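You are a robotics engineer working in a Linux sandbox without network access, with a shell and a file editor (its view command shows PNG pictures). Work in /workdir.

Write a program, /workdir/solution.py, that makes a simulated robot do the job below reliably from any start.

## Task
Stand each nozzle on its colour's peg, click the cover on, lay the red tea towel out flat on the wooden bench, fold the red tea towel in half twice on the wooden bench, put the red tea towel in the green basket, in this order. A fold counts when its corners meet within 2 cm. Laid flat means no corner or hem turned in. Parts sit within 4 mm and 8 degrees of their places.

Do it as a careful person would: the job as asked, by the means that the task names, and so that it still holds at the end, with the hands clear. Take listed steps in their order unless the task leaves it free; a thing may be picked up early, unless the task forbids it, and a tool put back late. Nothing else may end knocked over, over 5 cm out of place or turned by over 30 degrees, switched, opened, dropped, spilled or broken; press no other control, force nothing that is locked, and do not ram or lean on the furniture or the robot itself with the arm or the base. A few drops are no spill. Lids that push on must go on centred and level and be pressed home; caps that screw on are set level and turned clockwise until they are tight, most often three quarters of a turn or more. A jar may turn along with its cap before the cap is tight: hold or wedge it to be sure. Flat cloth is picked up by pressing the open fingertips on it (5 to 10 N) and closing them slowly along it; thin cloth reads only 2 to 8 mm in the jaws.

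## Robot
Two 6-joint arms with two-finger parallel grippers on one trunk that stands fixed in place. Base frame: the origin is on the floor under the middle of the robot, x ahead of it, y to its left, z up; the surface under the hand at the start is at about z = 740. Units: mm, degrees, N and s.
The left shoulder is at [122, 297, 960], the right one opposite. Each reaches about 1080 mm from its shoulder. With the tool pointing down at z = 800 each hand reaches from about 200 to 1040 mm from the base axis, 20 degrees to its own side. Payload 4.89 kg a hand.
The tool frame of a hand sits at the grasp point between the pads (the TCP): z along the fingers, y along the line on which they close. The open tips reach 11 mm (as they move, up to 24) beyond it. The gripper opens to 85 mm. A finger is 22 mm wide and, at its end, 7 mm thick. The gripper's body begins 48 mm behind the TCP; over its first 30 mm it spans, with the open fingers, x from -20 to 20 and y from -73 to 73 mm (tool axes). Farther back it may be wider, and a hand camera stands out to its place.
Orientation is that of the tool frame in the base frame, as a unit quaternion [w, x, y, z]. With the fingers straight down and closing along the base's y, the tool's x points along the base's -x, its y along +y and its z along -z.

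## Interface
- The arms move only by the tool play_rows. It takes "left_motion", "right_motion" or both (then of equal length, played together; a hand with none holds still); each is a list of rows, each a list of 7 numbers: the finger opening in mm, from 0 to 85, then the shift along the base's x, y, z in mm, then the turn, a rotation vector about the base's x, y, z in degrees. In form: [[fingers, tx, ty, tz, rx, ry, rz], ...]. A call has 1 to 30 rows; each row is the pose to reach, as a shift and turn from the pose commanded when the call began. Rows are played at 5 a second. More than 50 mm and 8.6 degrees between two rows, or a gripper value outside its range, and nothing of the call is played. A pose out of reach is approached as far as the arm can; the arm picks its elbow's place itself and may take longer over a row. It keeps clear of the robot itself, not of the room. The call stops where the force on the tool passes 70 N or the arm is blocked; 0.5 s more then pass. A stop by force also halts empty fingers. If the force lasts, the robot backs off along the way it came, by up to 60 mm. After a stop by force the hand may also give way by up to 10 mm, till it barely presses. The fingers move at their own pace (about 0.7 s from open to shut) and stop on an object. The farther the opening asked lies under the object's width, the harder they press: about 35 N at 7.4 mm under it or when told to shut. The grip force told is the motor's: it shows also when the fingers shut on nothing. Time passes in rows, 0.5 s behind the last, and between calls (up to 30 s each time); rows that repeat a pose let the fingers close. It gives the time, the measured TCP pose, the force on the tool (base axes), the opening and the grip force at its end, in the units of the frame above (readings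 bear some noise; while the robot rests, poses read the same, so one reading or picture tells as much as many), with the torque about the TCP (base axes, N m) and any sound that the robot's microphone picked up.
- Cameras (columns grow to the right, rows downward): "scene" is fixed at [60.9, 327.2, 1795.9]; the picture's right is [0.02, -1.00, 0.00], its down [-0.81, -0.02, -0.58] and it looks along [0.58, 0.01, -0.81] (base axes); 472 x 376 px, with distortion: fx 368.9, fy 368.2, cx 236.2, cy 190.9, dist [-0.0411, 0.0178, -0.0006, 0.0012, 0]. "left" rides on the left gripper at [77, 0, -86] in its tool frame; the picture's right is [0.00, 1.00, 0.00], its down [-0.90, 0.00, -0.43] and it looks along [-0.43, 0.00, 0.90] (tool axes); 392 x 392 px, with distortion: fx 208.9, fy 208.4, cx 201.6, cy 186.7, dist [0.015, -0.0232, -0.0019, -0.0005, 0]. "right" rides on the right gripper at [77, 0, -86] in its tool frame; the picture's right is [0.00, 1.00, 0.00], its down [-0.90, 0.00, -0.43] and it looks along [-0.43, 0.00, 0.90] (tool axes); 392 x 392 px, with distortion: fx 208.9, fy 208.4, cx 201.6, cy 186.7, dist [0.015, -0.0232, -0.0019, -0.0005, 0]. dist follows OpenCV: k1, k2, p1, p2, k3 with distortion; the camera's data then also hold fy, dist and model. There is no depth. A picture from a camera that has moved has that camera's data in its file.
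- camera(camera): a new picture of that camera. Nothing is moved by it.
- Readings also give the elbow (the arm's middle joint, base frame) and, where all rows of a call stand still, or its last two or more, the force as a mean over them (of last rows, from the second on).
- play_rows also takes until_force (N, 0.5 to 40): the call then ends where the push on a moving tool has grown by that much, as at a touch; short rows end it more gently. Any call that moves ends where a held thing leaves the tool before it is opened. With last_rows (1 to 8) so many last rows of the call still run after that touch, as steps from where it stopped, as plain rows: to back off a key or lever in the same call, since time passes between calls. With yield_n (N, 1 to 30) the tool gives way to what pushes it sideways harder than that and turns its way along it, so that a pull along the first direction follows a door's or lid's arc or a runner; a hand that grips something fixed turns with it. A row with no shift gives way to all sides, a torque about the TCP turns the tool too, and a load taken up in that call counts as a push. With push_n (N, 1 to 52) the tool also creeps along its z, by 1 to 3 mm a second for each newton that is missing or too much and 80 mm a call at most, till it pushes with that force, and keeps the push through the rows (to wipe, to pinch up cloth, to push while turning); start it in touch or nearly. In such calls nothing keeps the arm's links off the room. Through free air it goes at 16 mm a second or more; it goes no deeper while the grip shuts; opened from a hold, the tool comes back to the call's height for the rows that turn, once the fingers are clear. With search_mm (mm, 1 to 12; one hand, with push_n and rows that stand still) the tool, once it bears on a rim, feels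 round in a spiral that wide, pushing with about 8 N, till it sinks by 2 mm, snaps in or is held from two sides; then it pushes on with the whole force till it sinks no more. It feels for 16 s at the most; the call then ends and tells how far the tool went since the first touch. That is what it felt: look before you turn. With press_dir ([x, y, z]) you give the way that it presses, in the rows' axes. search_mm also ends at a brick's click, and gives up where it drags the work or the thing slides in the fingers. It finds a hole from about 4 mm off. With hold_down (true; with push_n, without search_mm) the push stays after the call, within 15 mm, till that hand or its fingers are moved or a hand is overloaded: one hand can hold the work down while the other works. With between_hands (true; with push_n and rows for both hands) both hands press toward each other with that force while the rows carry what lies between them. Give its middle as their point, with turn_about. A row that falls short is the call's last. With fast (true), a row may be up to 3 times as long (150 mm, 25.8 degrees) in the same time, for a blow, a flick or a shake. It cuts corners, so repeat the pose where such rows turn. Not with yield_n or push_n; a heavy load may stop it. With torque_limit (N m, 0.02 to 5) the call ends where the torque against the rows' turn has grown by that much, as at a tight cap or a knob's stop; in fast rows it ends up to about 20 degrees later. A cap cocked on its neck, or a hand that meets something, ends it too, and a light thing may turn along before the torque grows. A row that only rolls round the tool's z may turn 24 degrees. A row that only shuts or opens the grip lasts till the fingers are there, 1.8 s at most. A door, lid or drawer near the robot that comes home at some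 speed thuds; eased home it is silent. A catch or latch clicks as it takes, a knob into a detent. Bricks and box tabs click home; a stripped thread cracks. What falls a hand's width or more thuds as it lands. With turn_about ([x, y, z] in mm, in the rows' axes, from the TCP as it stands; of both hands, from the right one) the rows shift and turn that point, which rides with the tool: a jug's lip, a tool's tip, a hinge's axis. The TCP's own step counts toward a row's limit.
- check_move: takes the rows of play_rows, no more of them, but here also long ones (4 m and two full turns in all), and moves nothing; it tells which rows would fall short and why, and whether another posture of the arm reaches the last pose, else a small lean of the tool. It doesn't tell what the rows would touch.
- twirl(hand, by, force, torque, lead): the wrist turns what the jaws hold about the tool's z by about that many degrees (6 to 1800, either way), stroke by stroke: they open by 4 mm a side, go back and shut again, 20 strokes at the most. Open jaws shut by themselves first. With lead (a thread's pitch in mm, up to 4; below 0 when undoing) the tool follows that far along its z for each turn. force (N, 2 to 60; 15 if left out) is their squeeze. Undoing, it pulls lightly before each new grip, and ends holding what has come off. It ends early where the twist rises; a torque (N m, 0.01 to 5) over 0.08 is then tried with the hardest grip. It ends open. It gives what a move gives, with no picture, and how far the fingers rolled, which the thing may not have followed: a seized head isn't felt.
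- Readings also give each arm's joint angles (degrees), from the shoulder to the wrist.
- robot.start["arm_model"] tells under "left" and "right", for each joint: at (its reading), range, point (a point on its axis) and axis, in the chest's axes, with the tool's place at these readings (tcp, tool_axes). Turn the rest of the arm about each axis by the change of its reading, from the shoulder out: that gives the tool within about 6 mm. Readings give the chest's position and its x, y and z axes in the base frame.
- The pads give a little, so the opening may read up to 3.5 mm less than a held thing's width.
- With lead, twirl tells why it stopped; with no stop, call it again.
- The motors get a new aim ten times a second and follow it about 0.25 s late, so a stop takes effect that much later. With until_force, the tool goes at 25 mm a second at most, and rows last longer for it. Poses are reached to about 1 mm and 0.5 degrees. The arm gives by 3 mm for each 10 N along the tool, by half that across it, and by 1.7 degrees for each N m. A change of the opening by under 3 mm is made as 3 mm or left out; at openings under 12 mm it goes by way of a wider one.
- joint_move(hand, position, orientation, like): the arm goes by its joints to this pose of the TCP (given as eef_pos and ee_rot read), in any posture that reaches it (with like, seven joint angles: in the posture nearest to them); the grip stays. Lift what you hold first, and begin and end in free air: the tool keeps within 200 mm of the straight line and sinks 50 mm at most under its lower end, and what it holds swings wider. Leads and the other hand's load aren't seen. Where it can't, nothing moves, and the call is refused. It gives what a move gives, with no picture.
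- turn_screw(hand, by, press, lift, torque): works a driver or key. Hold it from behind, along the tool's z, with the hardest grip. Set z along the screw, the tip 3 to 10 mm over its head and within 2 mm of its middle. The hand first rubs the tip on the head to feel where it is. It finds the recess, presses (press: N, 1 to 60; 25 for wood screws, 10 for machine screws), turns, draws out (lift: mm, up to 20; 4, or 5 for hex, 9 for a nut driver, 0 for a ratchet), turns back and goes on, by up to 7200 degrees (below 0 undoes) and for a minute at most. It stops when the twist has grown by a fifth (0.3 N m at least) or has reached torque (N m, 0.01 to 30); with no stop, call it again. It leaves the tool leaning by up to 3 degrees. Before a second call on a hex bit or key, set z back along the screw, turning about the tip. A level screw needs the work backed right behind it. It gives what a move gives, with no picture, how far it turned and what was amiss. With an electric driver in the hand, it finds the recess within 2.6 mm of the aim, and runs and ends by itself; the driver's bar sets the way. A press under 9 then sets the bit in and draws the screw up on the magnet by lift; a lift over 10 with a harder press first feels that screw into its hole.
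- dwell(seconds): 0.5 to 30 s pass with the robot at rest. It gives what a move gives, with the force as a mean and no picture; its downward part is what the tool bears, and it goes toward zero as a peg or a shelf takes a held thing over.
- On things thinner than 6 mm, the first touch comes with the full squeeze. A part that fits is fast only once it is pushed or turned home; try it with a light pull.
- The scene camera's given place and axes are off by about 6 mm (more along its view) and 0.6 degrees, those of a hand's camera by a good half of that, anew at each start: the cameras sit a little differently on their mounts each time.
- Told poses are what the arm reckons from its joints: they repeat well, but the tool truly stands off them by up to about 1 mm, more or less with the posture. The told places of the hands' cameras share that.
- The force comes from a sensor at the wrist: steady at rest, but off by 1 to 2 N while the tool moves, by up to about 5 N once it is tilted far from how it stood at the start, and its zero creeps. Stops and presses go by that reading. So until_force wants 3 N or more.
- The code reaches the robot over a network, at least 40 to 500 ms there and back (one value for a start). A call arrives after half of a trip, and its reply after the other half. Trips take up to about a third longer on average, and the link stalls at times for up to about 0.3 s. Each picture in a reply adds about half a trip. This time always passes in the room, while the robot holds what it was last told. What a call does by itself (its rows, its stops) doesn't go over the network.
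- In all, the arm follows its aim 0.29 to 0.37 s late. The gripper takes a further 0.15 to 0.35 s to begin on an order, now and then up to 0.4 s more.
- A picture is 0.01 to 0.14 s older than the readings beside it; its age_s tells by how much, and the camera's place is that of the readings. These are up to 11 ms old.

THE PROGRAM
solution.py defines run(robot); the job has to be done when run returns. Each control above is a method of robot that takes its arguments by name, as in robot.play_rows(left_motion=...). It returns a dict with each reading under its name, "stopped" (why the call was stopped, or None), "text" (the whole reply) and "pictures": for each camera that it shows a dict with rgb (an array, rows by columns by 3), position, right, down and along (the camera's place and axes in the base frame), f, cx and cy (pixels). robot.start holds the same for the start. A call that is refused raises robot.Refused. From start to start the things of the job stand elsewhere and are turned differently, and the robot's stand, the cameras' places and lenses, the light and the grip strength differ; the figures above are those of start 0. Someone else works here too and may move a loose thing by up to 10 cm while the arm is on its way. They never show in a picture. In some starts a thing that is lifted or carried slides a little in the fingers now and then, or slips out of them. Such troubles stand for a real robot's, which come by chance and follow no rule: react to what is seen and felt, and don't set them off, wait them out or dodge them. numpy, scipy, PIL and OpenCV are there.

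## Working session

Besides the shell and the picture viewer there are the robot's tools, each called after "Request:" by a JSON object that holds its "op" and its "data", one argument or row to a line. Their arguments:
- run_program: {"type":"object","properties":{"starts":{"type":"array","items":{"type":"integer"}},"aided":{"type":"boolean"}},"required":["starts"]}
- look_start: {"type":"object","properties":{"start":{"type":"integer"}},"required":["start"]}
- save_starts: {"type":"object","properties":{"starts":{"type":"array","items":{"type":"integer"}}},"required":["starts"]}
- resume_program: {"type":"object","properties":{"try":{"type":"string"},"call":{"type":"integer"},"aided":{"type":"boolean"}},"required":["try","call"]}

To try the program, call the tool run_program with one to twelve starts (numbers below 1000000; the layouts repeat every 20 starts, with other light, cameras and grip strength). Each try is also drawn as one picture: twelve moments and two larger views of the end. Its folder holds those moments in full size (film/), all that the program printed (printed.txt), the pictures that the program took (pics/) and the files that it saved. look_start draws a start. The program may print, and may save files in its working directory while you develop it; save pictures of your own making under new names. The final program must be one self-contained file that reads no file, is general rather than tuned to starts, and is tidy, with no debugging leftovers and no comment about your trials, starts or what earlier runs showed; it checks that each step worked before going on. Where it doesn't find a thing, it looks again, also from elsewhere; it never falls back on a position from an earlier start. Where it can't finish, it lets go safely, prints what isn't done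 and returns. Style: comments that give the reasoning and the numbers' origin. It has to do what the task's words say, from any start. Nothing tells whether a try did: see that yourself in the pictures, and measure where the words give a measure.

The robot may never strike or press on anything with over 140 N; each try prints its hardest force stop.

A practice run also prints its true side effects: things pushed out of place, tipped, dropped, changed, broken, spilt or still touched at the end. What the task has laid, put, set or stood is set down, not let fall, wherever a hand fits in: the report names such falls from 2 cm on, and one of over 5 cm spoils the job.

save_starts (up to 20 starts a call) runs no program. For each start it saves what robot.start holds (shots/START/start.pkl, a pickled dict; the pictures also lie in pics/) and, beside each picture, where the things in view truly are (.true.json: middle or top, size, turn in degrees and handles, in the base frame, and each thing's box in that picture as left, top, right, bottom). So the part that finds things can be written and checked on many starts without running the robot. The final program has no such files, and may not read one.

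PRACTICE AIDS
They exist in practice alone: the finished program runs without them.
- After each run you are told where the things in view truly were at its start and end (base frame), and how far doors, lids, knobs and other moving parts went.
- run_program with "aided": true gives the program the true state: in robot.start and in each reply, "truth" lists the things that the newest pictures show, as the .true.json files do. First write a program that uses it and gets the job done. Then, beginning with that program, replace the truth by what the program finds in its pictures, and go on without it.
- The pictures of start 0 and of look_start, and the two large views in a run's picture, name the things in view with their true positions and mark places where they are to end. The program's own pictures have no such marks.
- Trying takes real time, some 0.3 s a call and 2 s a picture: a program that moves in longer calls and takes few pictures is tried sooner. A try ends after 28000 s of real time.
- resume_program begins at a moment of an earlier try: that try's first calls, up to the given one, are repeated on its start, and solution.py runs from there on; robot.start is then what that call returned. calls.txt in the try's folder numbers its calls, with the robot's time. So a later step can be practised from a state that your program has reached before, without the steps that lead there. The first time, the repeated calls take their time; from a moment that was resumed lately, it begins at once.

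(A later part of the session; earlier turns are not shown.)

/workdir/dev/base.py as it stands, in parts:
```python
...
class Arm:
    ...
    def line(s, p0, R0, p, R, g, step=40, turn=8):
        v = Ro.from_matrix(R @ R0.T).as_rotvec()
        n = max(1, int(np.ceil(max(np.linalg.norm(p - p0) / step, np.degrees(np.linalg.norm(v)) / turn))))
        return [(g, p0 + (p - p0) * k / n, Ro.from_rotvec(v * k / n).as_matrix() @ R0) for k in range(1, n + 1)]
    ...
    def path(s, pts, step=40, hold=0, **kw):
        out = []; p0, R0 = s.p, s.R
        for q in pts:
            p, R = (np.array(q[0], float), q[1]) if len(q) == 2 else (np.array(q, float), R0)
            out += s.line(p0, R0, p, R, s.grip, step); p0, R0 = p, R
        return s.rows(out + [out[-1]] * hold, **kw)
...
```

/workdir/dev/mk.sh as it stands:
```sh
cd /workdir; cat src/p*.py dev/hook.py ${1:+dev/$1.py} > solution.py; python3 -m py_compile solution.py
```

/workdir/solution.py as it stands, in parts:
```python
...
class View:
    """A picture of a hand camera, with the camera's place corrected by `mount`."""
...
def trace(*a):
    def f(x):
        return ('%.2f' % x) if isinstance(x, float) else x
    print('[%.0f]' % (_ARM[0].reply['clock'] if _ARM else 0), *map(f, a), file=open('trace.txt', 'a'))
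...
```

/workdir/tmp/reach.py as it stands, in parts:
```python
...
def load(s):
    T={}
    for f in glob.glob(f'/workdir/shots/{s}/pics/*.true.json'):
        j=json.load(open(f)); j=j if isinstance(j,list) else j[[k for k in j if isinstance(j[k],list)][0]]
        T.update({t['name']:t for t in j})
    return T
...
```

```bash
cd /workdir && sh dev/mk.sh t5 && cat dev/t5.py && cat dev/tab3.py
```

```text
run = guarded(run)
import sys,glob,re,ast,numpy as np
np.set_printoptions(precision=0,suppress=True,sign=' ')
def corners(l): return np.array(ast.literal_eval(re.search(r'\[\[.*?\]\]',l).group(0)),float)
def vecs(l): return [np.array(m.split(),float) for m in re.findall(r'\[([^\]]*)\]',l)[1:]]
f=lambda v:'('+','.join('%.0f'%x for x in v)+')'
for r in sys.argv[1:]:
  for d in sorted(glob.glob(f'runs/{r}_start*'),key=lambda d:int(d.split('start')[-1])):
    L=open(d+'/trace.txt').read().split('\n'); out=[]; seen=False
    for i,l in enumerate(L):
        if 'REL far' in l: c=corners(l); out.append('far'+f(c[3,:2])); seen=True
        elif ' turned ' in l: mir,est=vecs(l)[:2]; out.append('mir'+f(mir[1:]))
        elif 'SPREAD held' in l: c=corners(l); out.append('c2'+f(c[2,1:])+' err'+f(est-c[2,:2])+' d'+f(c[3]-c[2]))
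        elif 'TOWEL' in l and 'doubled_h' in l and '[[' in l.split('seen')[0]: c=corners(l); z=ast.literal_eval(re.search(r'\]\] (\[.*?\])',l).group(1)); out.append('>'+f([*(c[3]-c[2]),z[3]-z[2]]))
        elif ' cone ' in l: out.append('h%.0f'%vecs(l)[2][1])
        elif '] apart' in l: v=vecs(l); out.append('M%.0f'%(v[1][1]-v[0][1]))
        elif 'REL held' in l and seen: c=corners(l); out.append('grip'+f([c[2,1]])+f(c[3]-c[2])+L[i-1].split()[3]); 
        elif 'REL drawn' in l: c=corners(l); out.append('e'+f((c[1]-c[0])[:2])); seen=False
        elif 'free end' in l: out.append('w%.0f'%float(l.split()[-2]))
        elif '] pack' in l: out.append('p'+f(map(float,l.split()[-2:])))
        elif 'SPREAD folded' in l or 'SPREAD END' in l: out.append('/'.join(l.split()[3:5]))
    print(d[5:].replace('_start','/').ljust(6),*out)
```

Request:
{"op": "run_program", "data": {
  "starts": [67,68,69,70,71,72,73,74,75,76,77,78],
  "aided": true
}}

```text
start 67: the program ran to its end; ended at 621 s after 308 calls; force stops 0; side effects: none; picture: runs/104_start67/film.png
truly, at the start (base frame, mm): red piping nozzle middle [477.0, 197.0, 766.0], turned -135.0 degrees; orange piping nozzle middle [368.0, 222.0, 766.0], turned -135.0 degrees; yellow piping nozzle middle [544.0, 130.0, 766.0], turned -135.0 degrees; green piping nozzle middle [410.0, 264.0, 766.0], turned -135.0 degrees; blue piping nozzle middle [502.0, 88.0, 766.0], turned -135.0 degrees; purple piping nozzle middle [435.0, 155.0, 766.0], turned -135.0 degrees; case cover middle [504.0, 334.0, 784.0], turned -135.0 degrees; red tea towel middle [741.0, 460.0, 759.0], its own corners [[838.0, 461.0, 741.0], [822.0, 387.0, 741.0], [622.0, 502.0, 741.0], [749.0, 606.0, 741.0]], 26% lying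 open; wooden bench top [890.0, 327.0, 740.0], turned -135.0 degrees; towel basket top [1022.0, 699.0, 744.0], turned -125.0 degrees; nozzle leaflet middle [813.0, -76.0, 873.0], turned -140.0 degrees; nozzle case middle [614.0, 224.0, 765.0], turned -135.0 degrees; nozzle tray middle [511.0, 231.0, 746.0], turned -135.0 degrees
truly, at the end (base frame, mm): red piping nozzle middle [588.0, 199.0, 782.0], turned 114.0 degrees; orange piping nozzle middle [627.0, 189.0, 782.0], turned -141.0 degrees; yellow piping nozzle middle [654.0, 217.0, 782.0], turned -91.0 degrees; green piping nozzle middle [643.0, 254.0, 782.0], turned 151.0 degrees; blue piping nozzle middle [605.0, 264.0, 782.0], turned -96.0 degrees; purple piping nozzle middle [579.0, 236.0, 782.0], turned -36.0 degrees; case cover middle [616.0, 226.0, 793.0], turned -102.0 degrees; red tea towel middle [1006.0, 696.0, 751.0], its own corners [[881.0, 685.0, 745.0], [884.0, 684.0, 747.0], [879.0, 690.0, 751.0], [883.0, 683.0, 756.0]], 24% lying open; wooden bench top [890.0, 327.0, 740.0], turned -135.0 degrees; towel basket top [1022.0, 699.0, 744.0], turned -125.0 degrees
Done.

start 68: the program ran to its end; ended at 277 s after 164 calls; force stops 0; side effects: none; picture: runs/104_start68/film.png
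truly, at the start (base frame, mm): red piping nozzle middle [477.0, 197.0, 766.0], turned -135.0 degrees; orange piping nozzle middle [368.0, 222.0, 766.0], turned -135.0 degrees; yellow piping nozzle middle [544.0, 130.0, 766.0], turned -135.0 degrees; green piping nozzle middle [410.0, 264.0, 766.0], turned -135.0 degrees; blue piping nozzle middle [502.0, 88.0, 766.0], turned -135.0 degrees; purple piping nozzle middle [435.0, 155.0, 766.0], turned -135.0 degrees; case cover middle [504.0, 334.0, 784.0], turned -135.0 degrees; red tea towel middle [741.0, 460.0, 759.0], its own corners [[838.0, 461.0, 741.0], [822.0, 387.0, 741.0], [622.0, 502.0, 741.0], [749.0, 606.0, 741.0]], 26% lying open; wooden bench top [890.0, 327.0, 740.0], turned -135.0 degrees; nozzle leaflet middle [889.0, -61.0, 873.0], turned -137.0 degrees; nozzle case middle [614.0, 224.0, 765.0], turned -135.0 degrees; nozzle tray middle [511.0, 231.0, 746.0], turned -135.0 degrees
truly, at the end (base frame, mm): red piping nozzle middle [591.0, 198.0, 782.0], turned 108.0 degrees; orange piping nozzle middle [627.0, 189.0, 782.0], turned -112.0 degrees; yellow piping nozzle middle [655.0, 216.0, 782.0], turned -27.0 degrees; green piping nozzle middle [644.0, 254.0, 782.0], turned 149.0 degrees; blue piping nozzle middle [608.0, 264.0, 782.0], turned -97.0 degrees; purple piping nozzle middle [580.0, 235.0, 782.0], turned -36.0 degrees; case cover middle [613.0, 236.0, 796.0], turned -120.0 degrees; red tea towel middle [741.0, 460.0, 759.0], its own corners [[838.0, 461.0, 741.0], [822.0, 387.0, 741.0], [622.0, 502.0, 741.0], [749.0, 606.0, 741.0]], 26% lying open; wooden bench top [890.0, 327.0, 740.0], turned -135.0 degrees
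Stopped: the nozzle case was not found
Not done: click the cover on; lay the towel flat; fold it twice; put it in the basket

start 69: the program ran to its end; ended at 504 s after 283 calls; force stops 0; side effects: none; picture: runs/104_start69/film.png
truly, at the start (base frame, mm): red piping nozzle middle [477.0, 197.0, 766.0], turned -135.0 degrees; orange piping nozzle middle [368.0, 222.0, 766.0], turned -135.0 degrees; yellow piping nozzle middle [544.0, 130.0, 766.0], turned -135.0 degrees; green piping nozzle middle [410.0, 264.0, 766.0], turned -135.0 degrees; blue piping nozzle middle [502.0, 88.0, 766.0], turned -135.0 degrees; purple piping nozzle middle [435.0, 155.0, 766.0], turned -135.0 degrees; case cover middle [504.0, 334.0, 784.0], turned -135.0 degrees; red tea towel middle [741.0, 460.0, 759.0], its own corners [[838.0, 461.0, 741.0], [822.0, 387.0, 741.0], [622.0, 502.0, 741.0], [749.0, 606.0, 741.0]], 26% lying open; wooden bench top [890.0, 327.0, 740.0], turned -135.0 degrees; nozzle leaflet middle [840.0, -81.0, 873.0], turned -138.0 degrees; nozzle case middle [614.0, 224.0, 765.0], turned -135.0 degrees; nozzle tray middle [511.0, 231.0, 746.0], turned -135.0 degrees
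truly, at the end (base frame, mm): red piping nozzle middle [590.0, 196.0, 782.0], turned 108.0 degrees; orange piping nozzle middle [628.0, 186.0, 782.0], turned -141.0 degrees; yellow piping nozzle middle [656.0, 213.0, 782.0], turned -92.0 degrees; green piping nozzle middle [646.0, 250.0, 782.0], turned 149.0 degrees; blue piping nozzle middle [608.0, 260.0, 782.0], turned -98.0 degrees; purple piping nozzle middle [581.0, 233.0, 782.0], turned -41.0 degrees; case cover middle [617.0, 223.0, 793.0], turned -103.0 degrees; red tea towel middle [967.0, 692.0, 751.0], its own corners [[853.0, 643.0, 745.0], [859.0, 642.0, 747.0], [850.0, 647.0, 749.0], [855.0, 646.0, 756.0]], 25% lying open; wooden bench top [890.0, 327.0, 740.0], turned -135.0 degrees; towel basket top [987.0, 697.0, 744.0], turned -111.0 degrees
Done.

start 70: the program ran to its end; ended at 518 s after 278 calls; force stops 0; side effects: none; picture: runs/104_start70/film.png
truly, at the start (base frame, mm): red piping nozzle middle [477.0, 197.0, 766.0], turned -135.0 degrees; orange piping nozzle middle [368.0, 222.0, 766.0], turned -135.0 degrees; yellow piping nozzle middle [544.0, 130.0, 766.0], turned -135.0 degrees; green piping nozzle middle [410.0, 264.0, 766.0], turned -135.0 degrees; blue piping nozzle middle [502.0, 88.0, 766.0], turned -135.0 degrees; purple piping nozzle middle [435.0, 155.0, 766.0], turned -135.0 degrees; case cover middle [504.0, 334.0, 784.0], turned -135.0 degrees; red tea towel middle [741.0, 460.0, 759.0], its own corners [[838.0, 461.0, 741.0], [822.0, 387.0, 741.0], [622.0, 502.0, 741.0], [749.0, 606.0, 741.0]], 26% lying open; wooden bench top [890.0, 327.0, 740.0], turned -135.0 degrees; towel basket top [1013.0, 692.0, 744.0], turned -152.0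 degrees; nozzle case middle [614.0, 224.0, 765.0], turned -135.0 degrees; nozzle leaflet middle [800.0, -91.0, 873.0], turned -127.0 degrees; nozzle tray middle [511.0, 231.0, 746.0], turned -135.0 degrees
truly, at the end (base frame, mm): red piping nozzle middle [588.0, 196.0, 782.0], turned 111.0 degrees; orange piping nozzle middle [625.0, 186.0, 782.0], turned 165.0 degrees; yellow piping nozzle middle [652.0, 212.0, 782.0], turned -93.0 degrees; green piping nozzle middle [643.0, 250.0, 782.0], turned 148.0 degrees; blue piping nozzle middle [606.0, 261.0, 782.0], turned -98.0 degrees; purple piping nozzle middle [578.0, 234.0, 782.0], turned -38.0 degrees; case cover middle [615.0, 224.0, 793.0], turned -103.0 degrees; red tea towel middle [989.0, 695.0, 754.0], its own corners [[876.0, 749.0, 745.0], [880.0, 744.0, 747.0], [879.0, 751.0, 747.0], [878.0, 741.0, 754.0]], 24% lying open; wooden bench top [890.0, 327.0, 740.0], turned -135.0 degrees; towel basket top [1006.0, 686.0, 744.0], turned -152.0 degrees
truly, parts that move: door lever turns from 0 (shut) to 40 (open) degrees: -0 at the start, -0 to -0 on the way, -0 at the end
Done.

start 71: the program ran to its end; ended at 611 s after 256 calls; force stops 0; side effects: none; picture: runs/104_start71/film.png
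truly, at the start (base frame, mm): red piping nozzle middle [583.0, 233.0, 766.0], turned -135.0 degrees; orange piping nozzle middle [474.0, 257.0, 766.0], turned -135.0 degrees; yellow piping nozzle middle [651.0, 165.0, 766.0], turned -135.0 degrees; green piping nozzle middle [516.0, 300.0, 766.0], turned -135.0 degrees; blue piping nozzle middle [608.0, 123.0, 766.0], turned -135.0 degrees; purple piping nozzle middle [541.0, 190.0, 766.0], turned -135.0 degrees; case cover middle [610.0, 370.0, 784.0], turned -135.0 degrees; red tea towel middle [846.0, 495.0, 759.0], its own corners [[944.0, 497.0, 741.0], [928.0, 422.0, 741.0], [731.0, 543.0, 741.0], [847.0, 643.0, 741.0]], 26% lying open; wooden bench top [996.0, 362.0, 740.0], turned -135.0 degrees; towel basket top [1039.0, 665.0, 744.0], turned -111.0 degrees; nozzle tray middle [617.0, 267.0, 746.0], turned -135.0 degrees; nozzle case middle [721.0, 260.0, 765.0], turned -135.0 degrees
truly, at the end (base frame, mm): red piping nozzle middle [699.0, 226.0, 782.0], turned 113.0 degrees; orange piping nozzle middle [737.0, 217.0, 782.0], turned -142.0 degrees; yellow piping nozzle middle [764.0, 245.0, 782.0], turned -92.0 degrees; green piping nozzle middle [754.0, 282.0, 782.0], turned 151.0 degrees; blue piping nozzle middle [715.0, 291.0, 782.0], turned -95.0 degrees; purple piping nozzle middle [688.0, 263.0, 782.0], turned -47.0 degrees; case cover middle [726.0, 255.0, 793.0], turned -102.0 degrees; red tea towel middle [1027.0, 664.0, 751.0], its own corners [[910.0, 619.0, 745.0], [913.0, 617.0, 748.0], [909.0, 626.0, 746.0], [913.0, 630.0, 762.0]], 26% lying open; wooden bench top [996.0, 362.0, 740.0], turned -135.0 degrees; towel basket top [1046.0, 666.0, 744.0], turned -112.0 degrees; green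 basket middle [1046.0, 666.0, 760.0], turned -112.0 degrees
Done.

start 72: the program ran to its end; ended at 767 s after 369 calls; force stops 0; side effects: none; picture: runs/104_start72/film.png
truly, at the start (base frame, mm): red piping nozzle middle [477.0, 197.0, 766.0], turned -135.0 degrees; orange piping nozzle middle [368.0, 222.0, 766.0], turned -135.0 degrees; yellow piping nozzle middle [544.0, 130.0, 766.0], turned -135.0 degrees; green piping nozzle middle [410.0, 264.0, 766.0], turned -135.0 degrees; blue piping nozzle middle [502.0, 88.0, 766.0], turned -135.0 degrees; purple piping nozzle middle [435.0, 155.0, 766.0], turned -135.0 degrees; case cover middle [504.0, 334.0, 784.0], turned -135.0 degrees; red tea towel middle [741.0, 460.0, 759.0], its own corners [[838.0, 461.0, 741.0], [822.0, 387.0, 741.0], [622.0, 502.0, 741.0], [749.0, 606.0, 741.0]], 26% lying open; wooden bench top [890.0, 327.0, 740.0], turned -135.0 degrees; towel basket top [997.0, 671.0, 744.0], turned -123.0 degrees; nozzle case middle [614.0, 224.0, 765.0], turned -135.0 degrees; nozzle leaflet middle [838.0, -126.0, 873.0], turned -134.0 degrees; nozzle tray middle [511.0, 231.0, 746.0], turned -135.0 degrees
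truly, at the end (base frame, mm): red piping nozzle middle [591.0, 197.0, 782.0], turned 113.0 degrees; orange piping nozzle middle [629.0, 187.0, 782.0], turned -144.0 degrees; yellow piping nozzle middle [655.0, 214.0, 782.0], turned -92.0 degrees; green piping nozzle middle [645.0, 252.0, 782.0], turned -120.0 degrees; blue piping nozzle middle [608.0, 262.0, 782.0], turned -96.0 degrees; purple piping nozzle middle [580.0, 233.0, 782.0], turned -36.0 degrees; case cover middle [617.0, 224.0, 793.0], turned -103.0 degrees; red tea towel middle [981.0, 671.0, 750.0], its own corners [[859.0, 663.0, 748.0], [867.0, 652.0, 745.0], [854.0, 666.0, 749.0], [860.0, 660.0, 757.0]], 25% lying open; wooden bench top [890.0, 327.0, 740.0], turned -135.0 degrees; towel basket top [1000.0, 675.0, 744.0], turned -123.0 degrees
Done.

start 73: the program ran to its end; ended at 592 s after 266 calls; force stops 0; side effects: none; picture: runs/104_start73/film.png
truly, at the start (base frame, mm): red piping nozzle middle [513.0, 303.0, 766.0], turned -135.0 degrees; orange piping nozzle middle [403.0, 328.0, 766.0], turned -135.0 degrees; yellow piping nozzle middle [580.0, 236.0, 766.0], turned -135.0 degrees; green piping nozzle middle [445.0, 371.0, 766.0], turned -135.0 degrees; blue piping nozzle middle [537.0, 194.0, 766.0], turned -135.0 degrees; purple piping nozzle middle [470.0, 261.0, 766.0], turned -135.0 degrees; case cover middle [540.0, 441.0, 784.0], turned -135.0 degrees; red tea towel middle [777.0, 566.0, 759.0], its own corners [[874.0, 567.0, 741.0], [857.0, 493.0, 741.0], [657.0, 608.0, 741.0], [785.0, 712.0, 741.0]], 26% lying open; wooden bench top [925.0, 433.0, 740.0], turned -135.0 degrees; towel basket top [1006.0, 792.0, 744.0], turned -139.0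 degrees; nozzle tray middle [547.0, 337.0, 746.0], turned -135.0 degrees; nozzle leaflet middle [853.0, 34.0, 873.0], turned -138.0 degrees; nozzle case middle [650.0, 330.0, 765.0], turned -135.0 degrees
truly, at the end (base frame, mm): red piping nozzle middle [627.0, 302.0, 782.0], turned 112.0 degrees; orange piping nozzle middle [664.0, 293.0, 782.0], turned -136.0 degrees; yellow piping nozzle middle [691.0, 320.0, 782.0], turned -94.0 degrees; green piping nozzle middle [679.0, 358.0, 782.0], turned 158.0 degrees; blue piping nozzle middle [643.0, 367.0, 782.0], turned -107.0 degrees; purple piping nozzle middle [616.0, 339.0, 782.0], turned -36.0 degrees; case cover middle [653.0, 330.0, 793.0], turned -104.0 degrees; red tea towel middle [964.0, 781.0, 753.0], its own corners [[844.0, 803.0, 745.0], [846.0, 797.0, 746.0], [842.0, 804.0, 749.0], [846.0, 798.0, 756.0]], 24% lying open; wooden bench top [925.0, 433.0, 740.0], turned -135.0 degrees; towel basket top [989.0, 775.0, 744.0], turned -139.0 degrees; green basket middle [989.0, 775.0, 760.0], turned -139.0 degrees
Done.

start 74: the program ran to its end; ended at 554 s after 278 calls; force stops 0; side effects: none; picture: runs/104_start74/film.png
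truly, at the start (base frame, mm): red piping nozzle middle [477.0, 197.0, 766.0], turned -135.0 degrees; orange piping nozzle middle [368.0, 222.0, 766.0], turned -135.0 degrees; yellow piping nozzle middle [544.0, 130.0, 766.0], turned -135.0 degrees; green piping nozzle middle [410.0, 264.0, 766.0], turned -135.0 degrees; blue piping nozzle middle [502.0, 88.0, 766.0], turned -135.0 degrees; purple piping nozzle middle [435.0, 155.0, 766.0], turned -135.0 degrees; case cover middle [504.0, 334.0, 784.0], turned -135.0 degrees; red tea towel middle [741.0, 460.0, 759.0], its own corners [[838.0, 461.0, 741.0], [822.0, 387.0, 741.0], [622.0, 502.0, 741.0], [749.0, 606.0, 741.0]], 26% lying open; wooden bench top [890.0, 327.0, 740.0], turned -135.0 degrees; towel basket top [963.0, 647.0, 744.0], turned -159.0 degrees; nozzle leaflet middle [855.0, -52.0, 873.0], turned -141.0 degrees; nozzle case middle [614.0, 224.0, 765.0], turned -135.0 degrees; nozzle tray middle [511.0, 231.0, 746.0], turned -135.0 degrees
truly, at the end (base frame, mm): red piping nozzle middle [589.0, 199.0, 782.0], turned 111.0 degrees; orange piping nozzle middle [627.0, 189.0, 782.0], turned -142.0 degrees; yellow piping nozzle middle [654.0, 215.0, 782.0], turned -98.0 degrees; green piping nozzle middle [645.0, 252.0, 782.0], turned 149.0 degrees; blue piping nozzle middle [608.0, 264.0, 782.0], turned -98.0 degrees; purple piping nozzle middle [579.0, 237.0, 782.0], turned -37.0 degrees; case cover middle [616.0, 226.0, 793.0], turned -103.0 degrees; red tea towel middle [953.0, 663.0, 753.0], its own corners [[842.0, 720.0, 745.0], [847.0, 718.0, 747.0], [845.0, 724.0, 748.0], [845.0, 716.0, 756.0]], 24% lying open; wooden bench top [890.0, 327.0, 740.0], turned -135.0 degrees; towel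 basket top [968.0, 651.0, 744.0], turned -159.0 degrees; green basket middle [968.0, 651.0, 760.0], turned -159.0 degrees
Done.

start 75: the program ran to its end; ended at 1273 s after 600 calls; force stops 0; side effects: none; picture: runs/104_start75/film.png
truly, at the start (base frame, mm): red piping nozzle middle [477.0, 197.0, 766.0], turned -135.0 degrees; orange piping nozzle middle [368.0, 222.0, 766.0], turned -135.0 degrees; yellow piping nozzle middle [544.0, 130.0, 766.0], turned -135.0 degrees; green piping nozzle middle [410.0, 264.0, 766.0], turned -135.0 degrees; blue piping nozzle middle [502.0, 88.0, 766.0], turned -135.0 degrees; purple piping nozzle middle [435.0, 155.0, 766.0], turned -135.0 degrees; case cover middle [504.0, 334.0, 784.0], turned -135.0 degrees; red tea towel middle [741.0, 460.0, 759.0], its own corners [[838.0, 461.0, 741.0], [822.0, 387.0, 741.0], [622.0, 502.0, 741.0], [749.0, 606.0, 741.0]], 26% lying open; wooden bench top [890.0, 327.0, 740.0], turned -135.0 degrees; towel basket top [959.0, 657.0, 744.0], turned -140.0 degrees; nozzle tray middle [511.0, 231.0, 746.0], turned -135.0 degrees; nozzle leaflet middle [835.0, -117.0, 873.0], turned -133.0 degrees; nozzle case middle [614.0, 224.0, 765.0], turned -135.0 degrees
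truly, at the end (base frame, mm): red piping nozzle middle [589.0, 197.0, 782.0], turned 114.0 degrees; orange piping nozzle middle [628.0, 188.0, 782.0], turned -142.0 degrees; yellow piping nozzle middle [654.0, 216.0, 782.0], turned -97.0 degrees; green piping nozzle middle [644.0, 251.0, 782.0], turned 152.0 degrees; blue piping nozzle middle [606.0, 262.0, 782.0], turned -95.0 degrees; purple piping nozzle middle [578.0, 234.0, 782.0], turned -36.0 degrees; case cover middle [617.0, 225.0, 793.0], turned -103.0 degrees; red tea towel middle [944.0, 665.0, 751.0], its own corners [[823.0, 687.0, 745.0], [825.0, 680.0, 746.0], [821.0, 690.0, 749.0], [826.0, 683.0, 759.0]], 25% lying open; wooden bench top [890.0, 327.0, 740.0], turned -135.0 degrees; towel basket top [961.0, 659.0, 744.0], turned -140.0 degrees; green basket middle [961.0, 659.0, 760.0], turned -140.0 degrees
Done.

start 76: the program ran to its end; ended at 550 s after 278 calls; force stops 0; side effects: none; picture: runs/104_start76/film.png
truly, at the start (base frame, mm): red piping nozzle middle [548.0, 268.0, 766.0], turned -135.0 degrees; orange piping nozzle middle [438.0, 293.0, 766.0], turned -135.0 degrees; yellow piping nozzle middle [615.0, 201.0, 766.0], turned -135.0 degrees; green piping nozzle middle [481.0, 335.0, 766.0], turned -135.0 degrees; blue piping nozzle middle [573.0, 158.0, 766.0], turned -135.0 degrees; purple piping nozzle middle [506.0, 226.0, 766.0], turned -135.0 degrees; case cover middle [575.0, 405.0, 784.0], turned -135.0 degrees; red tea towel middle [812.0, 530.0, 759.0], its own corners [[909.0, 532.0, 741.0], [893.0, 458.0, 741.0], [693.0, 573.0, 741.0], [820.0, 677.0, 741.0]], 26% lying open; wooden bench top [960.0, 397.0, 740.0], turned -135.0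 degrees; towel basket top [1008.0, 721.0, 744.0], turned -119.0 degrees; nozzle leaflet middle [919.0, 23.0, 873.0], turned -136.0 degrees; nozzle tray middle [582.0, 302.0, 746.0], turned -135.0 degrees; nozzle case middle [685.0, 295.0, 765.0], turned -135.0 degrees
truly, at the end (base frame, mm): red piping nozzle middle [659.0, 266.0, 782.0], turned -86.0 degrees; orange piping nozzle middle [698.0, 255.0, 782.0], turned -138.0 degrees; yellow piping nozzle middle [725.0, 282.0, 782.0], turned -97.0 degrees; green piping nozzle middle [716.0, 320.0, 782.0], turned 165.0 degrees; blue piping nozzle middle [678.0, 330.0, 782.0], turned -106.0 degrees; purple piping nozzle middle [651.0, 304.0, 782.0], turned -52.0 degrees; case cover middle [688.0, 293.0, 793.0], turned -103.0 degrees; red tea towel middle [990.0, 723.0, 751.0], its own corners [[870.0, 703.0, 745.0], [874.0, 704.0, 747.0], [867.0, 715.0, 747.0], [874.0, 708.0, 758.0]], 24% lying open; wooden bench top [960.0, 397.0, 740.0], turned -135.0 degrees; towel basket top [1013.0, 724.0, 744.0], turned -119.0 degrees; green basket middle [1013.0, 724.0, 760.0], turned -119.0 degrees
Done.

start 77: the program ran to its end; ended at 480 s after 262 calls; force stops 0; side effects: none; picture: runs/104_start77/film.png
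truly, at the start (base frame, mm): red piping nozzle middle [477.0, 197.0, 766.0], turned -135.0 degrees; orange piping nozzle middle [368.0, 222.0, 766.0], turned -135.0 degrees; yellow piping nozzle middle [544.0, 130.0, 766.0], turned -135.0 degrees; green piping nozzle middle [410.0, 264.0, 766.0], turned -135.0 degrees; blue piping nozzle middle [502.0, 88.0, 766.0], turned -135.0 degrees; purple piping nozzle middle [435.0, 155.0, 766.0], turned -135.0 degrees; case cover middle [504.0, 334.0, 784.0], turned -135.0 degrees; red tea towel middle [741.0, 460.0, 759.0], its own corners [[838.0, 461.0, 741.0], [822.0, 387.0, 741.0], [622.0, 502.0, 741.0], [749.0, 606.0, 741.0]], 26% lying open; wooden bench top [890.0, 327.0, 740.0], turned -135.0 degrees; nozzle leaflet middle [824.0, -100.0, 873.0], turned -134.0 degrees; nozzle case middle [614.0, 224.0, 765.0], turned -135.0 degrees; nozzle tray middle [511.0, 231.0, 746.0], turned -135.0 degrees
truly, at the end (base frame, mm): red piping nozzle middle [589.0, 196.0, 782.0], turned 107.0 degrees; orange piping nozzle middle [628.0, 186.0, 782.0], turned -136.0 degrees; yellow piping nozzle middle [654.0, 213.0, 782.0], turned -93.0 degrees; green piping nozzle middle [645.0, 249.0, 782.0], turned 149.0 degrees; blue piping nozzle middle [608.0, 260.0, 782.0], turned -98.0 degrees; purple piping nozzle middle [580.0, 234.0, 782.0], turned -39.0 degrees; case cover middle [617.0, 223.0, 793.0], turned -103.0 degrees; red tea towel middle [941.0, 707.0, 753.0], its own corners [[820.0, 707.0, 750.0], [821.0, 708.0, 763.0], [819.0, 716.0, 763.0], [824.0, 712.0, 771.0]], 25% lying open; wooden bench top [890.0, 327.0, 740.0], turned -135.0 degrees; towel basket top [955.0, 699.0, 744.0], turned -133.0 degrees; green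 basket middle [955.0, 699.0, 760.0], turned -133.0 degrees
Done.

start 78: the program ran to its end; ended at 244 s after 132 calls; force stops 0; side effects: none; picture: runs/104_start78/film.png
truly, at the start (base frame, mm): red piping nozzle middle [477.0, 197.0, 766.0], turned -135.0 degrees; orange piping nozzle middle [368.0, 222.0, 766.0], turned -135.0 degrees; yellow piping nozzle middle [544.0, 130.0, 766.0], turned -135.0 degrees; green piping nozzle middle [410.0, 264.0, 766.0], turned -135.0 degrees; blue piping nozzle middle [502.0, 88.0, 766.0], turned -135.0 degrees; purple piping nozzle middle [435.0, 155.0, 766.0], turned -135.0 degrees; case cover middle [504.0, 334.0, 784.0], turned -135.0 degrees; red tea towel middle [741.0, 460.0, 759.0], its own corners [[838.0, 461.0, 741.0], [822.0, 387.0, 741.0], [622.0, 502.0, 741.0], [749.0, 606.0, 741.0]], 26% lying open; wooden bench top [890.0, 327.0, 740.0], turned -135.0 degrees; towel basket top [974.0, 676.0, 744.0], turned -159.0 degrees; nozzle leaflet middle [891.0, -49.0, 873.0], turned -139.0 degrees; nozzle case middle [614.0, 224.0, 765.0], turned -135.0 degrees; nozzle tray middle [511.0, 231.0, 746.0], turned -135.0 degrees
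truly, at the end (base frame, mm): red piping nozzle middle [587.0, 195.0, 782.0], turned 115.0 degrees; orange piping nozzle middle [626.0, 184.0, 782.0], turned -144.0 degrees; yellow piping nozzle middle [653.0, 213.0, 782.0], turned -81.0 degrees; green piping nozzle middle [642.0, 250.0, 782.0], turned 166.0 degrees; blue piping nozzle middle [605.0, 260.0, 782.0], turned -98.0 degrees; purple piping nozzle middle [578.0, 232.0, 782.0], turned -40.0 degrees; case cover middle [615.0, 223.0, 794.0], turned -120.0 degrees; red tea towel middle [741.0, 460.0, 759.0], its own corners [[838.0, 461.0, 741.0], [822.0, 387.0, 741.0], [622.0, 502.0, 741.0], [749.0, 606.0, 741.0]], 26% lying open; wooden bench top [890.0, 327.0, 740.0], turned -135.0 degrees; towel basket top [974.0, 676.0, 744.0], turned -159.0 degrees
Stopped: the nozzle case was not found
Not done: click the cover on; lay the towel flat; fold it twice; put it in the basket
```

```bash
cd /workdir && for s in 68 78; do echo == $s; tail -12 runs/104_start$s/trace.txt | cut -c1-260; tail -40 runs/104_start$s/calls.txt | cut -c1-200 | head -32; done; python3 dev/tab3.py 104 | cut -c1-330
```

```text
== 68
[179] case [617.4 225.9] 1.46 [ 2.5  1.5 10.8  3.4  3.6  3.7] 30.80 [-1.4 -0.9]
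[185] set [ 0.3 -0.1  0.1] 30.80
[191] case [617.8 225.7] 1.50 [2.  3.7 4.5 3.8 2.5 1.7]
[193] cover [504.9 335.2] 1.65
[209] through cover [0.3 0.7 2.2 4.1 0.4 0.4]
[215] cover touch [ 0.  -0.5  5.5] 25.60
[225] cover [505.9 336.2] 1.55
[241] through cover [0.5 0.7 4.9 3.5 0.4 0.2]
[247] cover touch [-0.1 -0.   5.2] 25.60
[248] SHORT travel stopped in row 5 (left hand): the held thing left the tool; the commanded pose is now the measured one [ 50.6 -49.1  65. ] [-0.2, 10.3, 0.0, 115.2, 125.7, 89.8, -24.0] : [0.2, 0.1, 959.8] chest axes: [[1.0, 0.0001, 0.0], [-0.0001, 1.0, -0.00
[275] FAILED the nozzle case was not found
[277] TODO ['click the cover on', 'lay the towel flat', 'fold it twice', 'put it in the basket']
125 211.1 s play_rows
126 213.1 s play_rows
127 214.7 s play_rows
128 217.5 s play_rows
129 218.9 s play_rows
130 221.0 s play_rows
131 223.2 s play_rows
132 223.2 s camera
133 225.1 s play_rows
134 225.1 s camera
135 227.8 s play_rows
136 229.7 s play_rows
137 231.4 s play_rows
138 235.0 s play_rows
139 236.9 s play_rows
140 239.1 s play_rows
141 241.0 s play_rows
142 241.1 s camera
143 243.0 s play_rows
144 244.9 s play_rows
145 246.6 s play_rows
146 248.3 s play_rows
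147 250.2 s play_rows
148 252.6 s play_rows
149 254.7 s play_rows
150 256.9 s play_rows
151 256.9 s camera
152 259.8 s play_rows
153 259.8 s camera
154 262.4 s play_rows
155 262.5 s camera
156 265.3 s play_rows
== 78
[165] survey [] [505.4 334.1] 1.50
[168] survey ['orange'] [506.4 334.1] 1.55
[171] orange nozzle [436.8 215.8] 1.36
[176] touch [ 0.1 -0.5  0.1]
[183] case [615.8 223. ] 1.23 [ 3.1 11.   3.6  3.5  3.4  3.3] 28.90 [-0.8  0. ]
[189] set [-0.2 -0.  -0.3] 28.90
[195] case [616.1 222.8] 1.55 [3.  3.6 4.  3.6 3.4 2.4]
[197] cover [506.4 334.1] 1.58
[214] SHORT travel stopped in row 6 (left hand): the held thing left the tool; the commanded pose is now the measured one [ 0.5 -0.6  0.2] [6.5, 28.9, 0.0, 88.4, 116.9, 90.1, -0.2] -0.3, 959.9] chest axes: [[1.0, -0.0002, -0.0001], [0.0002, 1.0, 0.0001], [0.00
[216] through cover [99 99 99 99 99 99]
[242] FAILED the nozzle case was not found
[243] TODO ['click the cover on', 'lay the towel flat', 'fold it twice', 'put it in the basket']
93 173.7 s play_rows
94 175.8 s play_rows
95 177.0 s play_rows
96 179.6 s play_rows
97 182.6 s play_rows
98 182.9 s camera
99 185.0 s play_rows
100 186.8 s play_rows
101 189.1 s play_rows
102 191.3 s play_rows
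103 192.8 s play_rows
104 194.8 s play_rows
105 195.1 s camera
106 197.3 s play_rows
107 197.6 s camera
108 200.3 s play_rows
109 202.4 s play_rows
110 204.3 s play_rows
111 207.9 s play_rows
112 210.0 s play_rows
113 212.3 s play_rows
114 214.3 s play_rows
115 215.6 s play_rows
116 216.0 s camera
117 218.3 s play_rows
118 219.7 s play_rows
119 220.0 s camera
120 223.1 s play_rows
121 223.4 s camera
122 226.4 s play_rows
123 226.7 s camera
124 229.8 s play_rows
104/67 far(12,-14) mir(17) c2(-8,2) err(6,-2) d(-5,5,17) >(0,4,19) h-18 grip(-7)(-3,6,9)2.50 e(1,4) w137 p(225,152) 15/15 8/11
104/68
104/69 far(12,-16) mir(17) c2(-8,0) err(5,1) d(-4,4,21) >(4,0,18) h-20 grip(-6)(0,4,13)2.30 e(0,3) w139 p(223,152) 11/13 10/12
104/70 far(14,-15) mir(18) c2(-11,0) err(3,-2) d(-9,4,20) >(-3,3,19) h-22 grip(-7)(-6,5,15)2.40 e(3,4) w138 p(226,150) 11/12 10/12
104/71 far(12,-12) mir(13) c2(-3,1) err(4,-2) d(-6,0,19) >(7,1,23) h-16 >(17,-3,33) h-21 grip(-12)(6,6,27)2.40 e(-2,2) w142 p(225,154) 11/19 13/20
104/72 far(13,-13) far(13,-16) mir(16) c2(-6,2) err(8,1) d(-4,5,18) >(-2,6,12) h-13 >(0,2,25) h-22 grip(-14)(-3,9,10)2.40 e(-7,11) w143 p(224,152) 20/20 19/20
104/73 far(13,-15) mir(17) c2(-5,3) err(6,-1) d(-6,3,17) >(3,6,18) h-18 grip(-5)(1,6,9)2.50 e(-2,4) w141 p(223,151) 13/13 8/12
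104/74 far(13,-12) mir(16) c2(-7,5) err(3,-2) d(-8,5,15) >(1,3,16) h-18 grip(-2)(-1,5,13)2.50 e(2,3) w137 p(224,151) 9/12 8/12
104/75 far(12,-12) far(13,-11) far(13,-13) far(14,-12) mir(15) c2(-12,3) err(5,-1) d(-5,5,15) >(4,3,24) h-19 grip(-7)(1,5,14)2.40 e(-6,3) w140 p(223,152) 10/18 11/15
104/76 far(13,-14) mir(17) c2(-8,0) err(5,1) d(-6,5,19) >(2,5,23) h-21 grip(-8)(-1,8,12)2.40 e(1,1) w145 p(225,152) 11/15 13/15
104/77 far(14,-18) mir(17) c2(-3,1) err(3,-4) d(-8,-2,19) >(-2,0,16) h-19 grip(-6)(-2,2,11)2.40 e(5,2) w139 p(225,151) 9/13 9/22
104/78
```

```bash
cd /workdir && ls runs/104_start68/pics | tail -12; ls runs/104_start78/pics | tail -12; python3 - <<'E'
import cv2,glob,numpy as np
ims=[]
for s in (68,78):
    f=sorted(glob.glob(f'runs/104_start{s}/pics/*left.png'))[-11:-5]
    print(f)
    ims.append(np.hstack([cv2.imread(x) for x in f[:5]]))
cv2.imwrite('tmp/a.png',np.vstack(ims))
E
```

```text
185_left.json
185_left.png
187_left.json
187_left.png
189_left.json
189_left.png
191_left.json
191_left.png
193_left.json
193_left.png
196_left.json
196_left.png
150_left.json
150_left.png
152_left.json
152_left.png
154_left.json
154_left.png
157_left.json
157_left.png
159_left.json
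159_left.png
161_left.json
161_left.png
['runs/104_start68/pics/152_left.png', 'runs/104_start68/pics/161_left.png', 'runs/104_start68/pics/163_left.png', 'runs/104_start68/pics/172_left.png', 'runs/104_start68/pics/182_left.png', 'runs/104_start68/pics/185_left.png']
['runs/104_start78/pics/123_left.png', 'runs/104_start78/pics/131_left.png', 'runs/104_start78/pics/134_left.png', 'runs/104_start78/pics/144_left.png', 'runs/104_start78/pics/148_left.png', 'runs/104_start78/pics/150_left.png']
```

View /workdir/tmp/a.png

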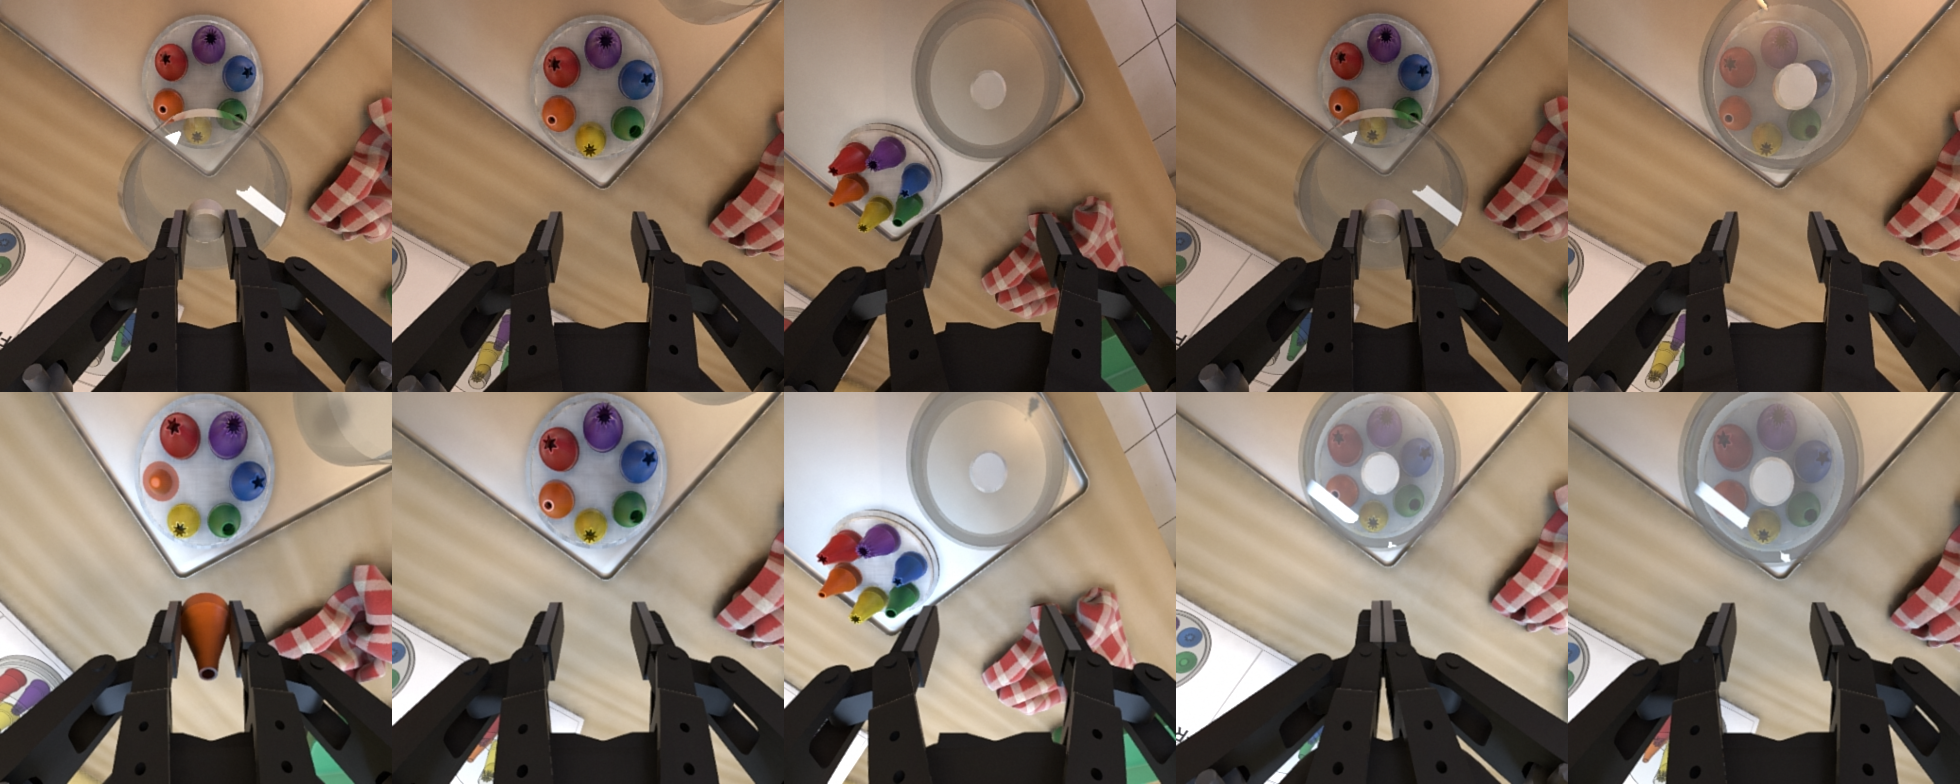

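```bash
cd /workdir && grep -h -E "cover touch|push " runs/10[34]_start*/trace.txt | cut -c1-110 | head -70; cat runs/104_start68/pics/152_left.json | cut -c1-900; ls runs/104_start68/pics | grep -v -E "left\.(png|json)" | head
```

```text
[204] cover touch [0.2 0.  0.1] 25.60
[207] push 20 [ 0.7 -0.1 -0.2] [-3.1  0.5 18.7] None
[209] push 36 [ 0.9  0.  -1.2] [-7.   1.1 34.5] snap
[218] cover touch [0.2 0.5 0.5] 26.00
[220] push 20 [0.8 0.2 0. ] [-2.5  1.  18.7] None
[222] push 36 [ 1.4  0.1 -6. ] [-4.3  2.  31.9] snap
[206] cover touch [ 0.6 -0.4  0.5] 25.60
[208] push 20 [ 0.8 -0.3  0.1] [-1.8  0.4 19.2] None
[210] push 36 [ 1.5 -0.2 -4.4] [-5.3  3.4 31.9] snap
[190] cover touch [ 0.4 -0.5  0.1] 25.50
[192] push 20 [ 0.8 -0.8 -0.6] [-3.2  0.5 19.2] None
[194] push 36 [ 1.6 -0.9 -5.9] [-4.6  0.  29.2] snap
[186] cover touch [ 0.4 -0.3 -0.2] 25.80
[188] push 20 [ 0.8 -0.6 -0.6] [-1.   1.2 18.9] None
[191] push 36 [ 1.  -0.4 -1.7] [-5.6  3.2 33.6] snap
[208] cover touch [ 0.1  0.2 -0.1] 25.70
[210] push 20 [ 0.5  0.  -0.4] [-0.8  0.5 18.6] None
[212] push 36 [ 1.3 -0.3 -4. ] [-4.5  1.6 32. ] snap
[193] cover touch [ 0.1 -0.3  0.4] 26.00
[195] push 20 [ 0.9 -0.7  0.2] [-3.4  0.9 18.4] None
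[198] push 36 [ 1.6 -1.1 -5.6] [-5.   0.6 30.7] snap
[185] cover touch [0.3 0.2 0.3] 25.80
[187] push 20 [ 0.7 -0.  -0.2] [-2.6 -1.  18.5] None
[189] push 36 [ 1.5 -0.2 -2.7] [-6.9 -0.6 33. ] snap
[188] cover touch [ 0.2 -0.1 -0.1] 25.60
[190] push 20 [ 0.5 -0.2 -0.4] [-2.4  0.8 18.7] None
[192] push 36 [ 0.7 -0.3 -3.7] [-4.7  1.2 33. ] snap
[191] cover touch [ 0.3 -0.3  0.1] 25.70
[193] push 20 [ 0.8 -0.5 -0.4] [-2.1 -0.3 19. ] None
[195] push 36 [ 1.2 -0.4 -5.8] [-4.9  0.8 29.9] snap
[245] cover touch [ 0.  -0.4  0.2] 25.70
[247] push 20 [ 0.  -0.4 -0.2] [-1.1  0.8 19.3] None
[250] push 36 [ 1.1 -0.9 -7.2] [-3.1  2.3 31.2] snap
[188] cover touch [-0.2 -0.   0.3] 25.60
[190] push 20 [ 0.6 -0.1 -0.7] [-3.1 -0.6 19.1] None
[192] push 36 [ 0.7 -0.3 -3.5] [-6.5 -0.6 33. ] snap
[199] cover touch [ 0.1 -0.4  0.4] 25.50
[202] push 20 [ 0.6 -0.3  0.1] [-2.3 -1.2 18. ] None
[204] push 36 [ 1.3 -0.8 -3.8] [-5.9 -0.5 32.4] snap
[215] cover touch [ 0.  -0.5  5.5] 25.60
[247] cover touch [-0.1 -0.   5.2] 25.60
[180] cover touch [-0.2 -0.3 -0.4] 25.70
[182] push 20 [ 0.5 -0.2 -1. ] [-3.2  0.  20.4] None
[184] push 36 [ 0.1 -0.1 -2.1] [-8.5  1.2 36.2] snap
[189] cover touch [0.1 0.5 0.1] 25.50
[191] push 20 [ 0.9  0.4 -0.5] [-1.5  0.1 18.3] None
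[193] push 36 [ 1.6  0.3 -5.9] [-3.8  0.4 31.2] snap
[232] cover touch [-0.2  0.3  0.5] 25.60
[234] push 20 [0.3 0.3 0. ] [-3.4  0.6 18.6] None
[237] push 36 [ 1.1  0.2 -7. ] [-4.9  1.7 31.1] snap
[234] cover touch [ 0.4  0.3 -0.2] 25.70
[236] push 20 [ 1.2 -0.  -0.9] [-3.5  0.1 20.1] None
[239] push 36 [ 1.6 -0.2 -5.6] [-5.6  1.6 31.6] snap
[216] cover touch [0.6 0.4 0.4] 26.00
[219] push 20 [0.9 0.2 0. ] [-1.9  0.2 20. ] None
[221] push 36 [ 1.3  0.  -7.8] [-3.8  0.9 30. ] snap
[206] cover touch [-0.1 -0.1 -0.1] 25.50
[208] push 20 [ 0.5 -0.4 -0.5] [-1.7  1.6 18.5] None
[210] push 36 [ 1.1 -0.4 -6.2] [-3.1  1.4 29.7] snap
[183] cover touch [ 0.7 -0.4  0.2] 25.50
[185] push 20 [ 1.2 -0.5 -0.2] [-2.5  1.1 18.6] None
[187] push 36 [ 1.6 -0.7 -4.9] [-5.6  1.7 31.7] snap
[207] cover touch [0.  0.6 0.4] 25.90
[209] push 20 [0.5 0.6 0. ] [-3.5  0.8 18.2] None
[211] push 36 [ 0.8  0.6 -1.8] [-7.8  0.5 33.5] snap
[183] cover touch [ 0.  -0.2  0.1] 25.70
[186] push 20 [ 0.7 -0.4 -0.6] [-1.4  1.1 18.1] None
[188] push 36 [ 1.5 -0.3 -5.7] [-5.1  2.4 30.6] snap
{"position": [618.8, 225.3, 995.9], "right": [0.1061, 0.9943, 0.006], "down": [0.8979, -0.0985, 0.429], "along": [0.4272, -0.0401, -0.9033], "f": 208.9, "cx": 201.6, "cy": 186.7, "fy": 208.4, "dist": [0.015, -0.0232, -0.0019, -0.0005, 0], "model": "radial", "age_s": 0.015}
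000_right.json
000_right.png
000_scene.json
000_scene.png
```

```bash
cd /workdir && cat > dev/tc.py <<'E'
import sys,glob,re,json,cv2,numpy as np
sys.path.insert(0,'.')
import solution as S
def pics(d):
    "(time, file) of each hand picture"
    cams=[l.split() for l in open(d+'/calls.txt') if 'camera' in l]
    fs=sorted(f for f in glob.glob(d+'/pics/*_left.png') if '/000_' not in f)
    return [(float(c[1]),f) for c,f in zip(cams,fs)], len(cams), len(fs)
def view(f,mount=np.zeros(6)):
    p=json.load(open(f[:-3]+'json')); p['rgb']=cv2.imread(f)[:,:,::-1].copy(); return S.View(p,mount)
if __name__=='__main__':
  ims=[]
  for a in sys.argv[1:]:
    d='runs/'+a.replace('/','_start'); ps,n,m=pics(d); L=open(d+'/trace.txt').read().split('\n')
    for l in L:
        if 'through cover' in l:
            t=float(l[1:l.index(']')]); f=min(ps,key=lambda p:abs(p[0]-t))[1]; print(a,n,m,t,f)
            o=cv2.resize(cv2.imread(f)[80:290,95:315],None,fx=2.2,fy=2.2,interpolation=cv2.INTER_CUBIC); cv2.putText(o,a,(5,25),0,.8,(0,255,255),2)
            for y in range(0,462,44): cv2.line(o,(0,y),(12,y),(0,255,0),1)
            ims.append(o)
  while len(ims)%4: ims.append(ims[0]*0)
  cv2.imwrite('tmp/a.png',np.vstack([np.hstack(ims[i:i+4]) for i in range(0,len(ims),4)]))
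E
python3 dev/tc.py 104/68 104/67 104/69 104/70 104/72 104/74 104/77; grep -h calibration runs/104_start{68,67,69,70,72,74,77}/trace.txt
```

```text
104/68 39 39 209.0 runs/104_start68/pics/152_left.png
104/68 39 39 241.0 runs/104_start68/pics/172_left.png
104/67 66 66 192.0 runs/104_start67/pics/135_left.png
104/69 61 61 174.0 runs/104_start69/pics/132_left.png
104/70 61 61 183.0 runs/104_start70/pics/132_left.png
104/72 82 82 228.0 runs/104_start72/pics/155_left.png
104/74 61 61 199.0 runs/104_start74/pics/134_left.png
104/77 58 58 177.0 runs/104_start77/pics/132_left.png
[18] calibration [-2.6  0.1 -5.1 -0.3 -0.2 -0. ] 4 0.20
[19] calibration [ 1.4 -1.4  3.   0.1 -0.1 -0. ] 4 0.15
[17] calibration [-0.3  2.9  4.4  0.2 -0.1 -0. ] 4 0.25
[18] calibration [ 0.  -1.3  1.5  0.3 -0.2 -0.1] 4 0.14
[19] calibration [-0.6 -1.6  5.1  0.1  0.1  0. ] 4 0.17
[20] calibration [ 2.7 -3.5 -1.  -0.3 -0.3 -0.1] 4 0.15
[18] calibration [ 3.9  1.2 -3.5  0.1 -0.2 -0. ] 4 0.18
```

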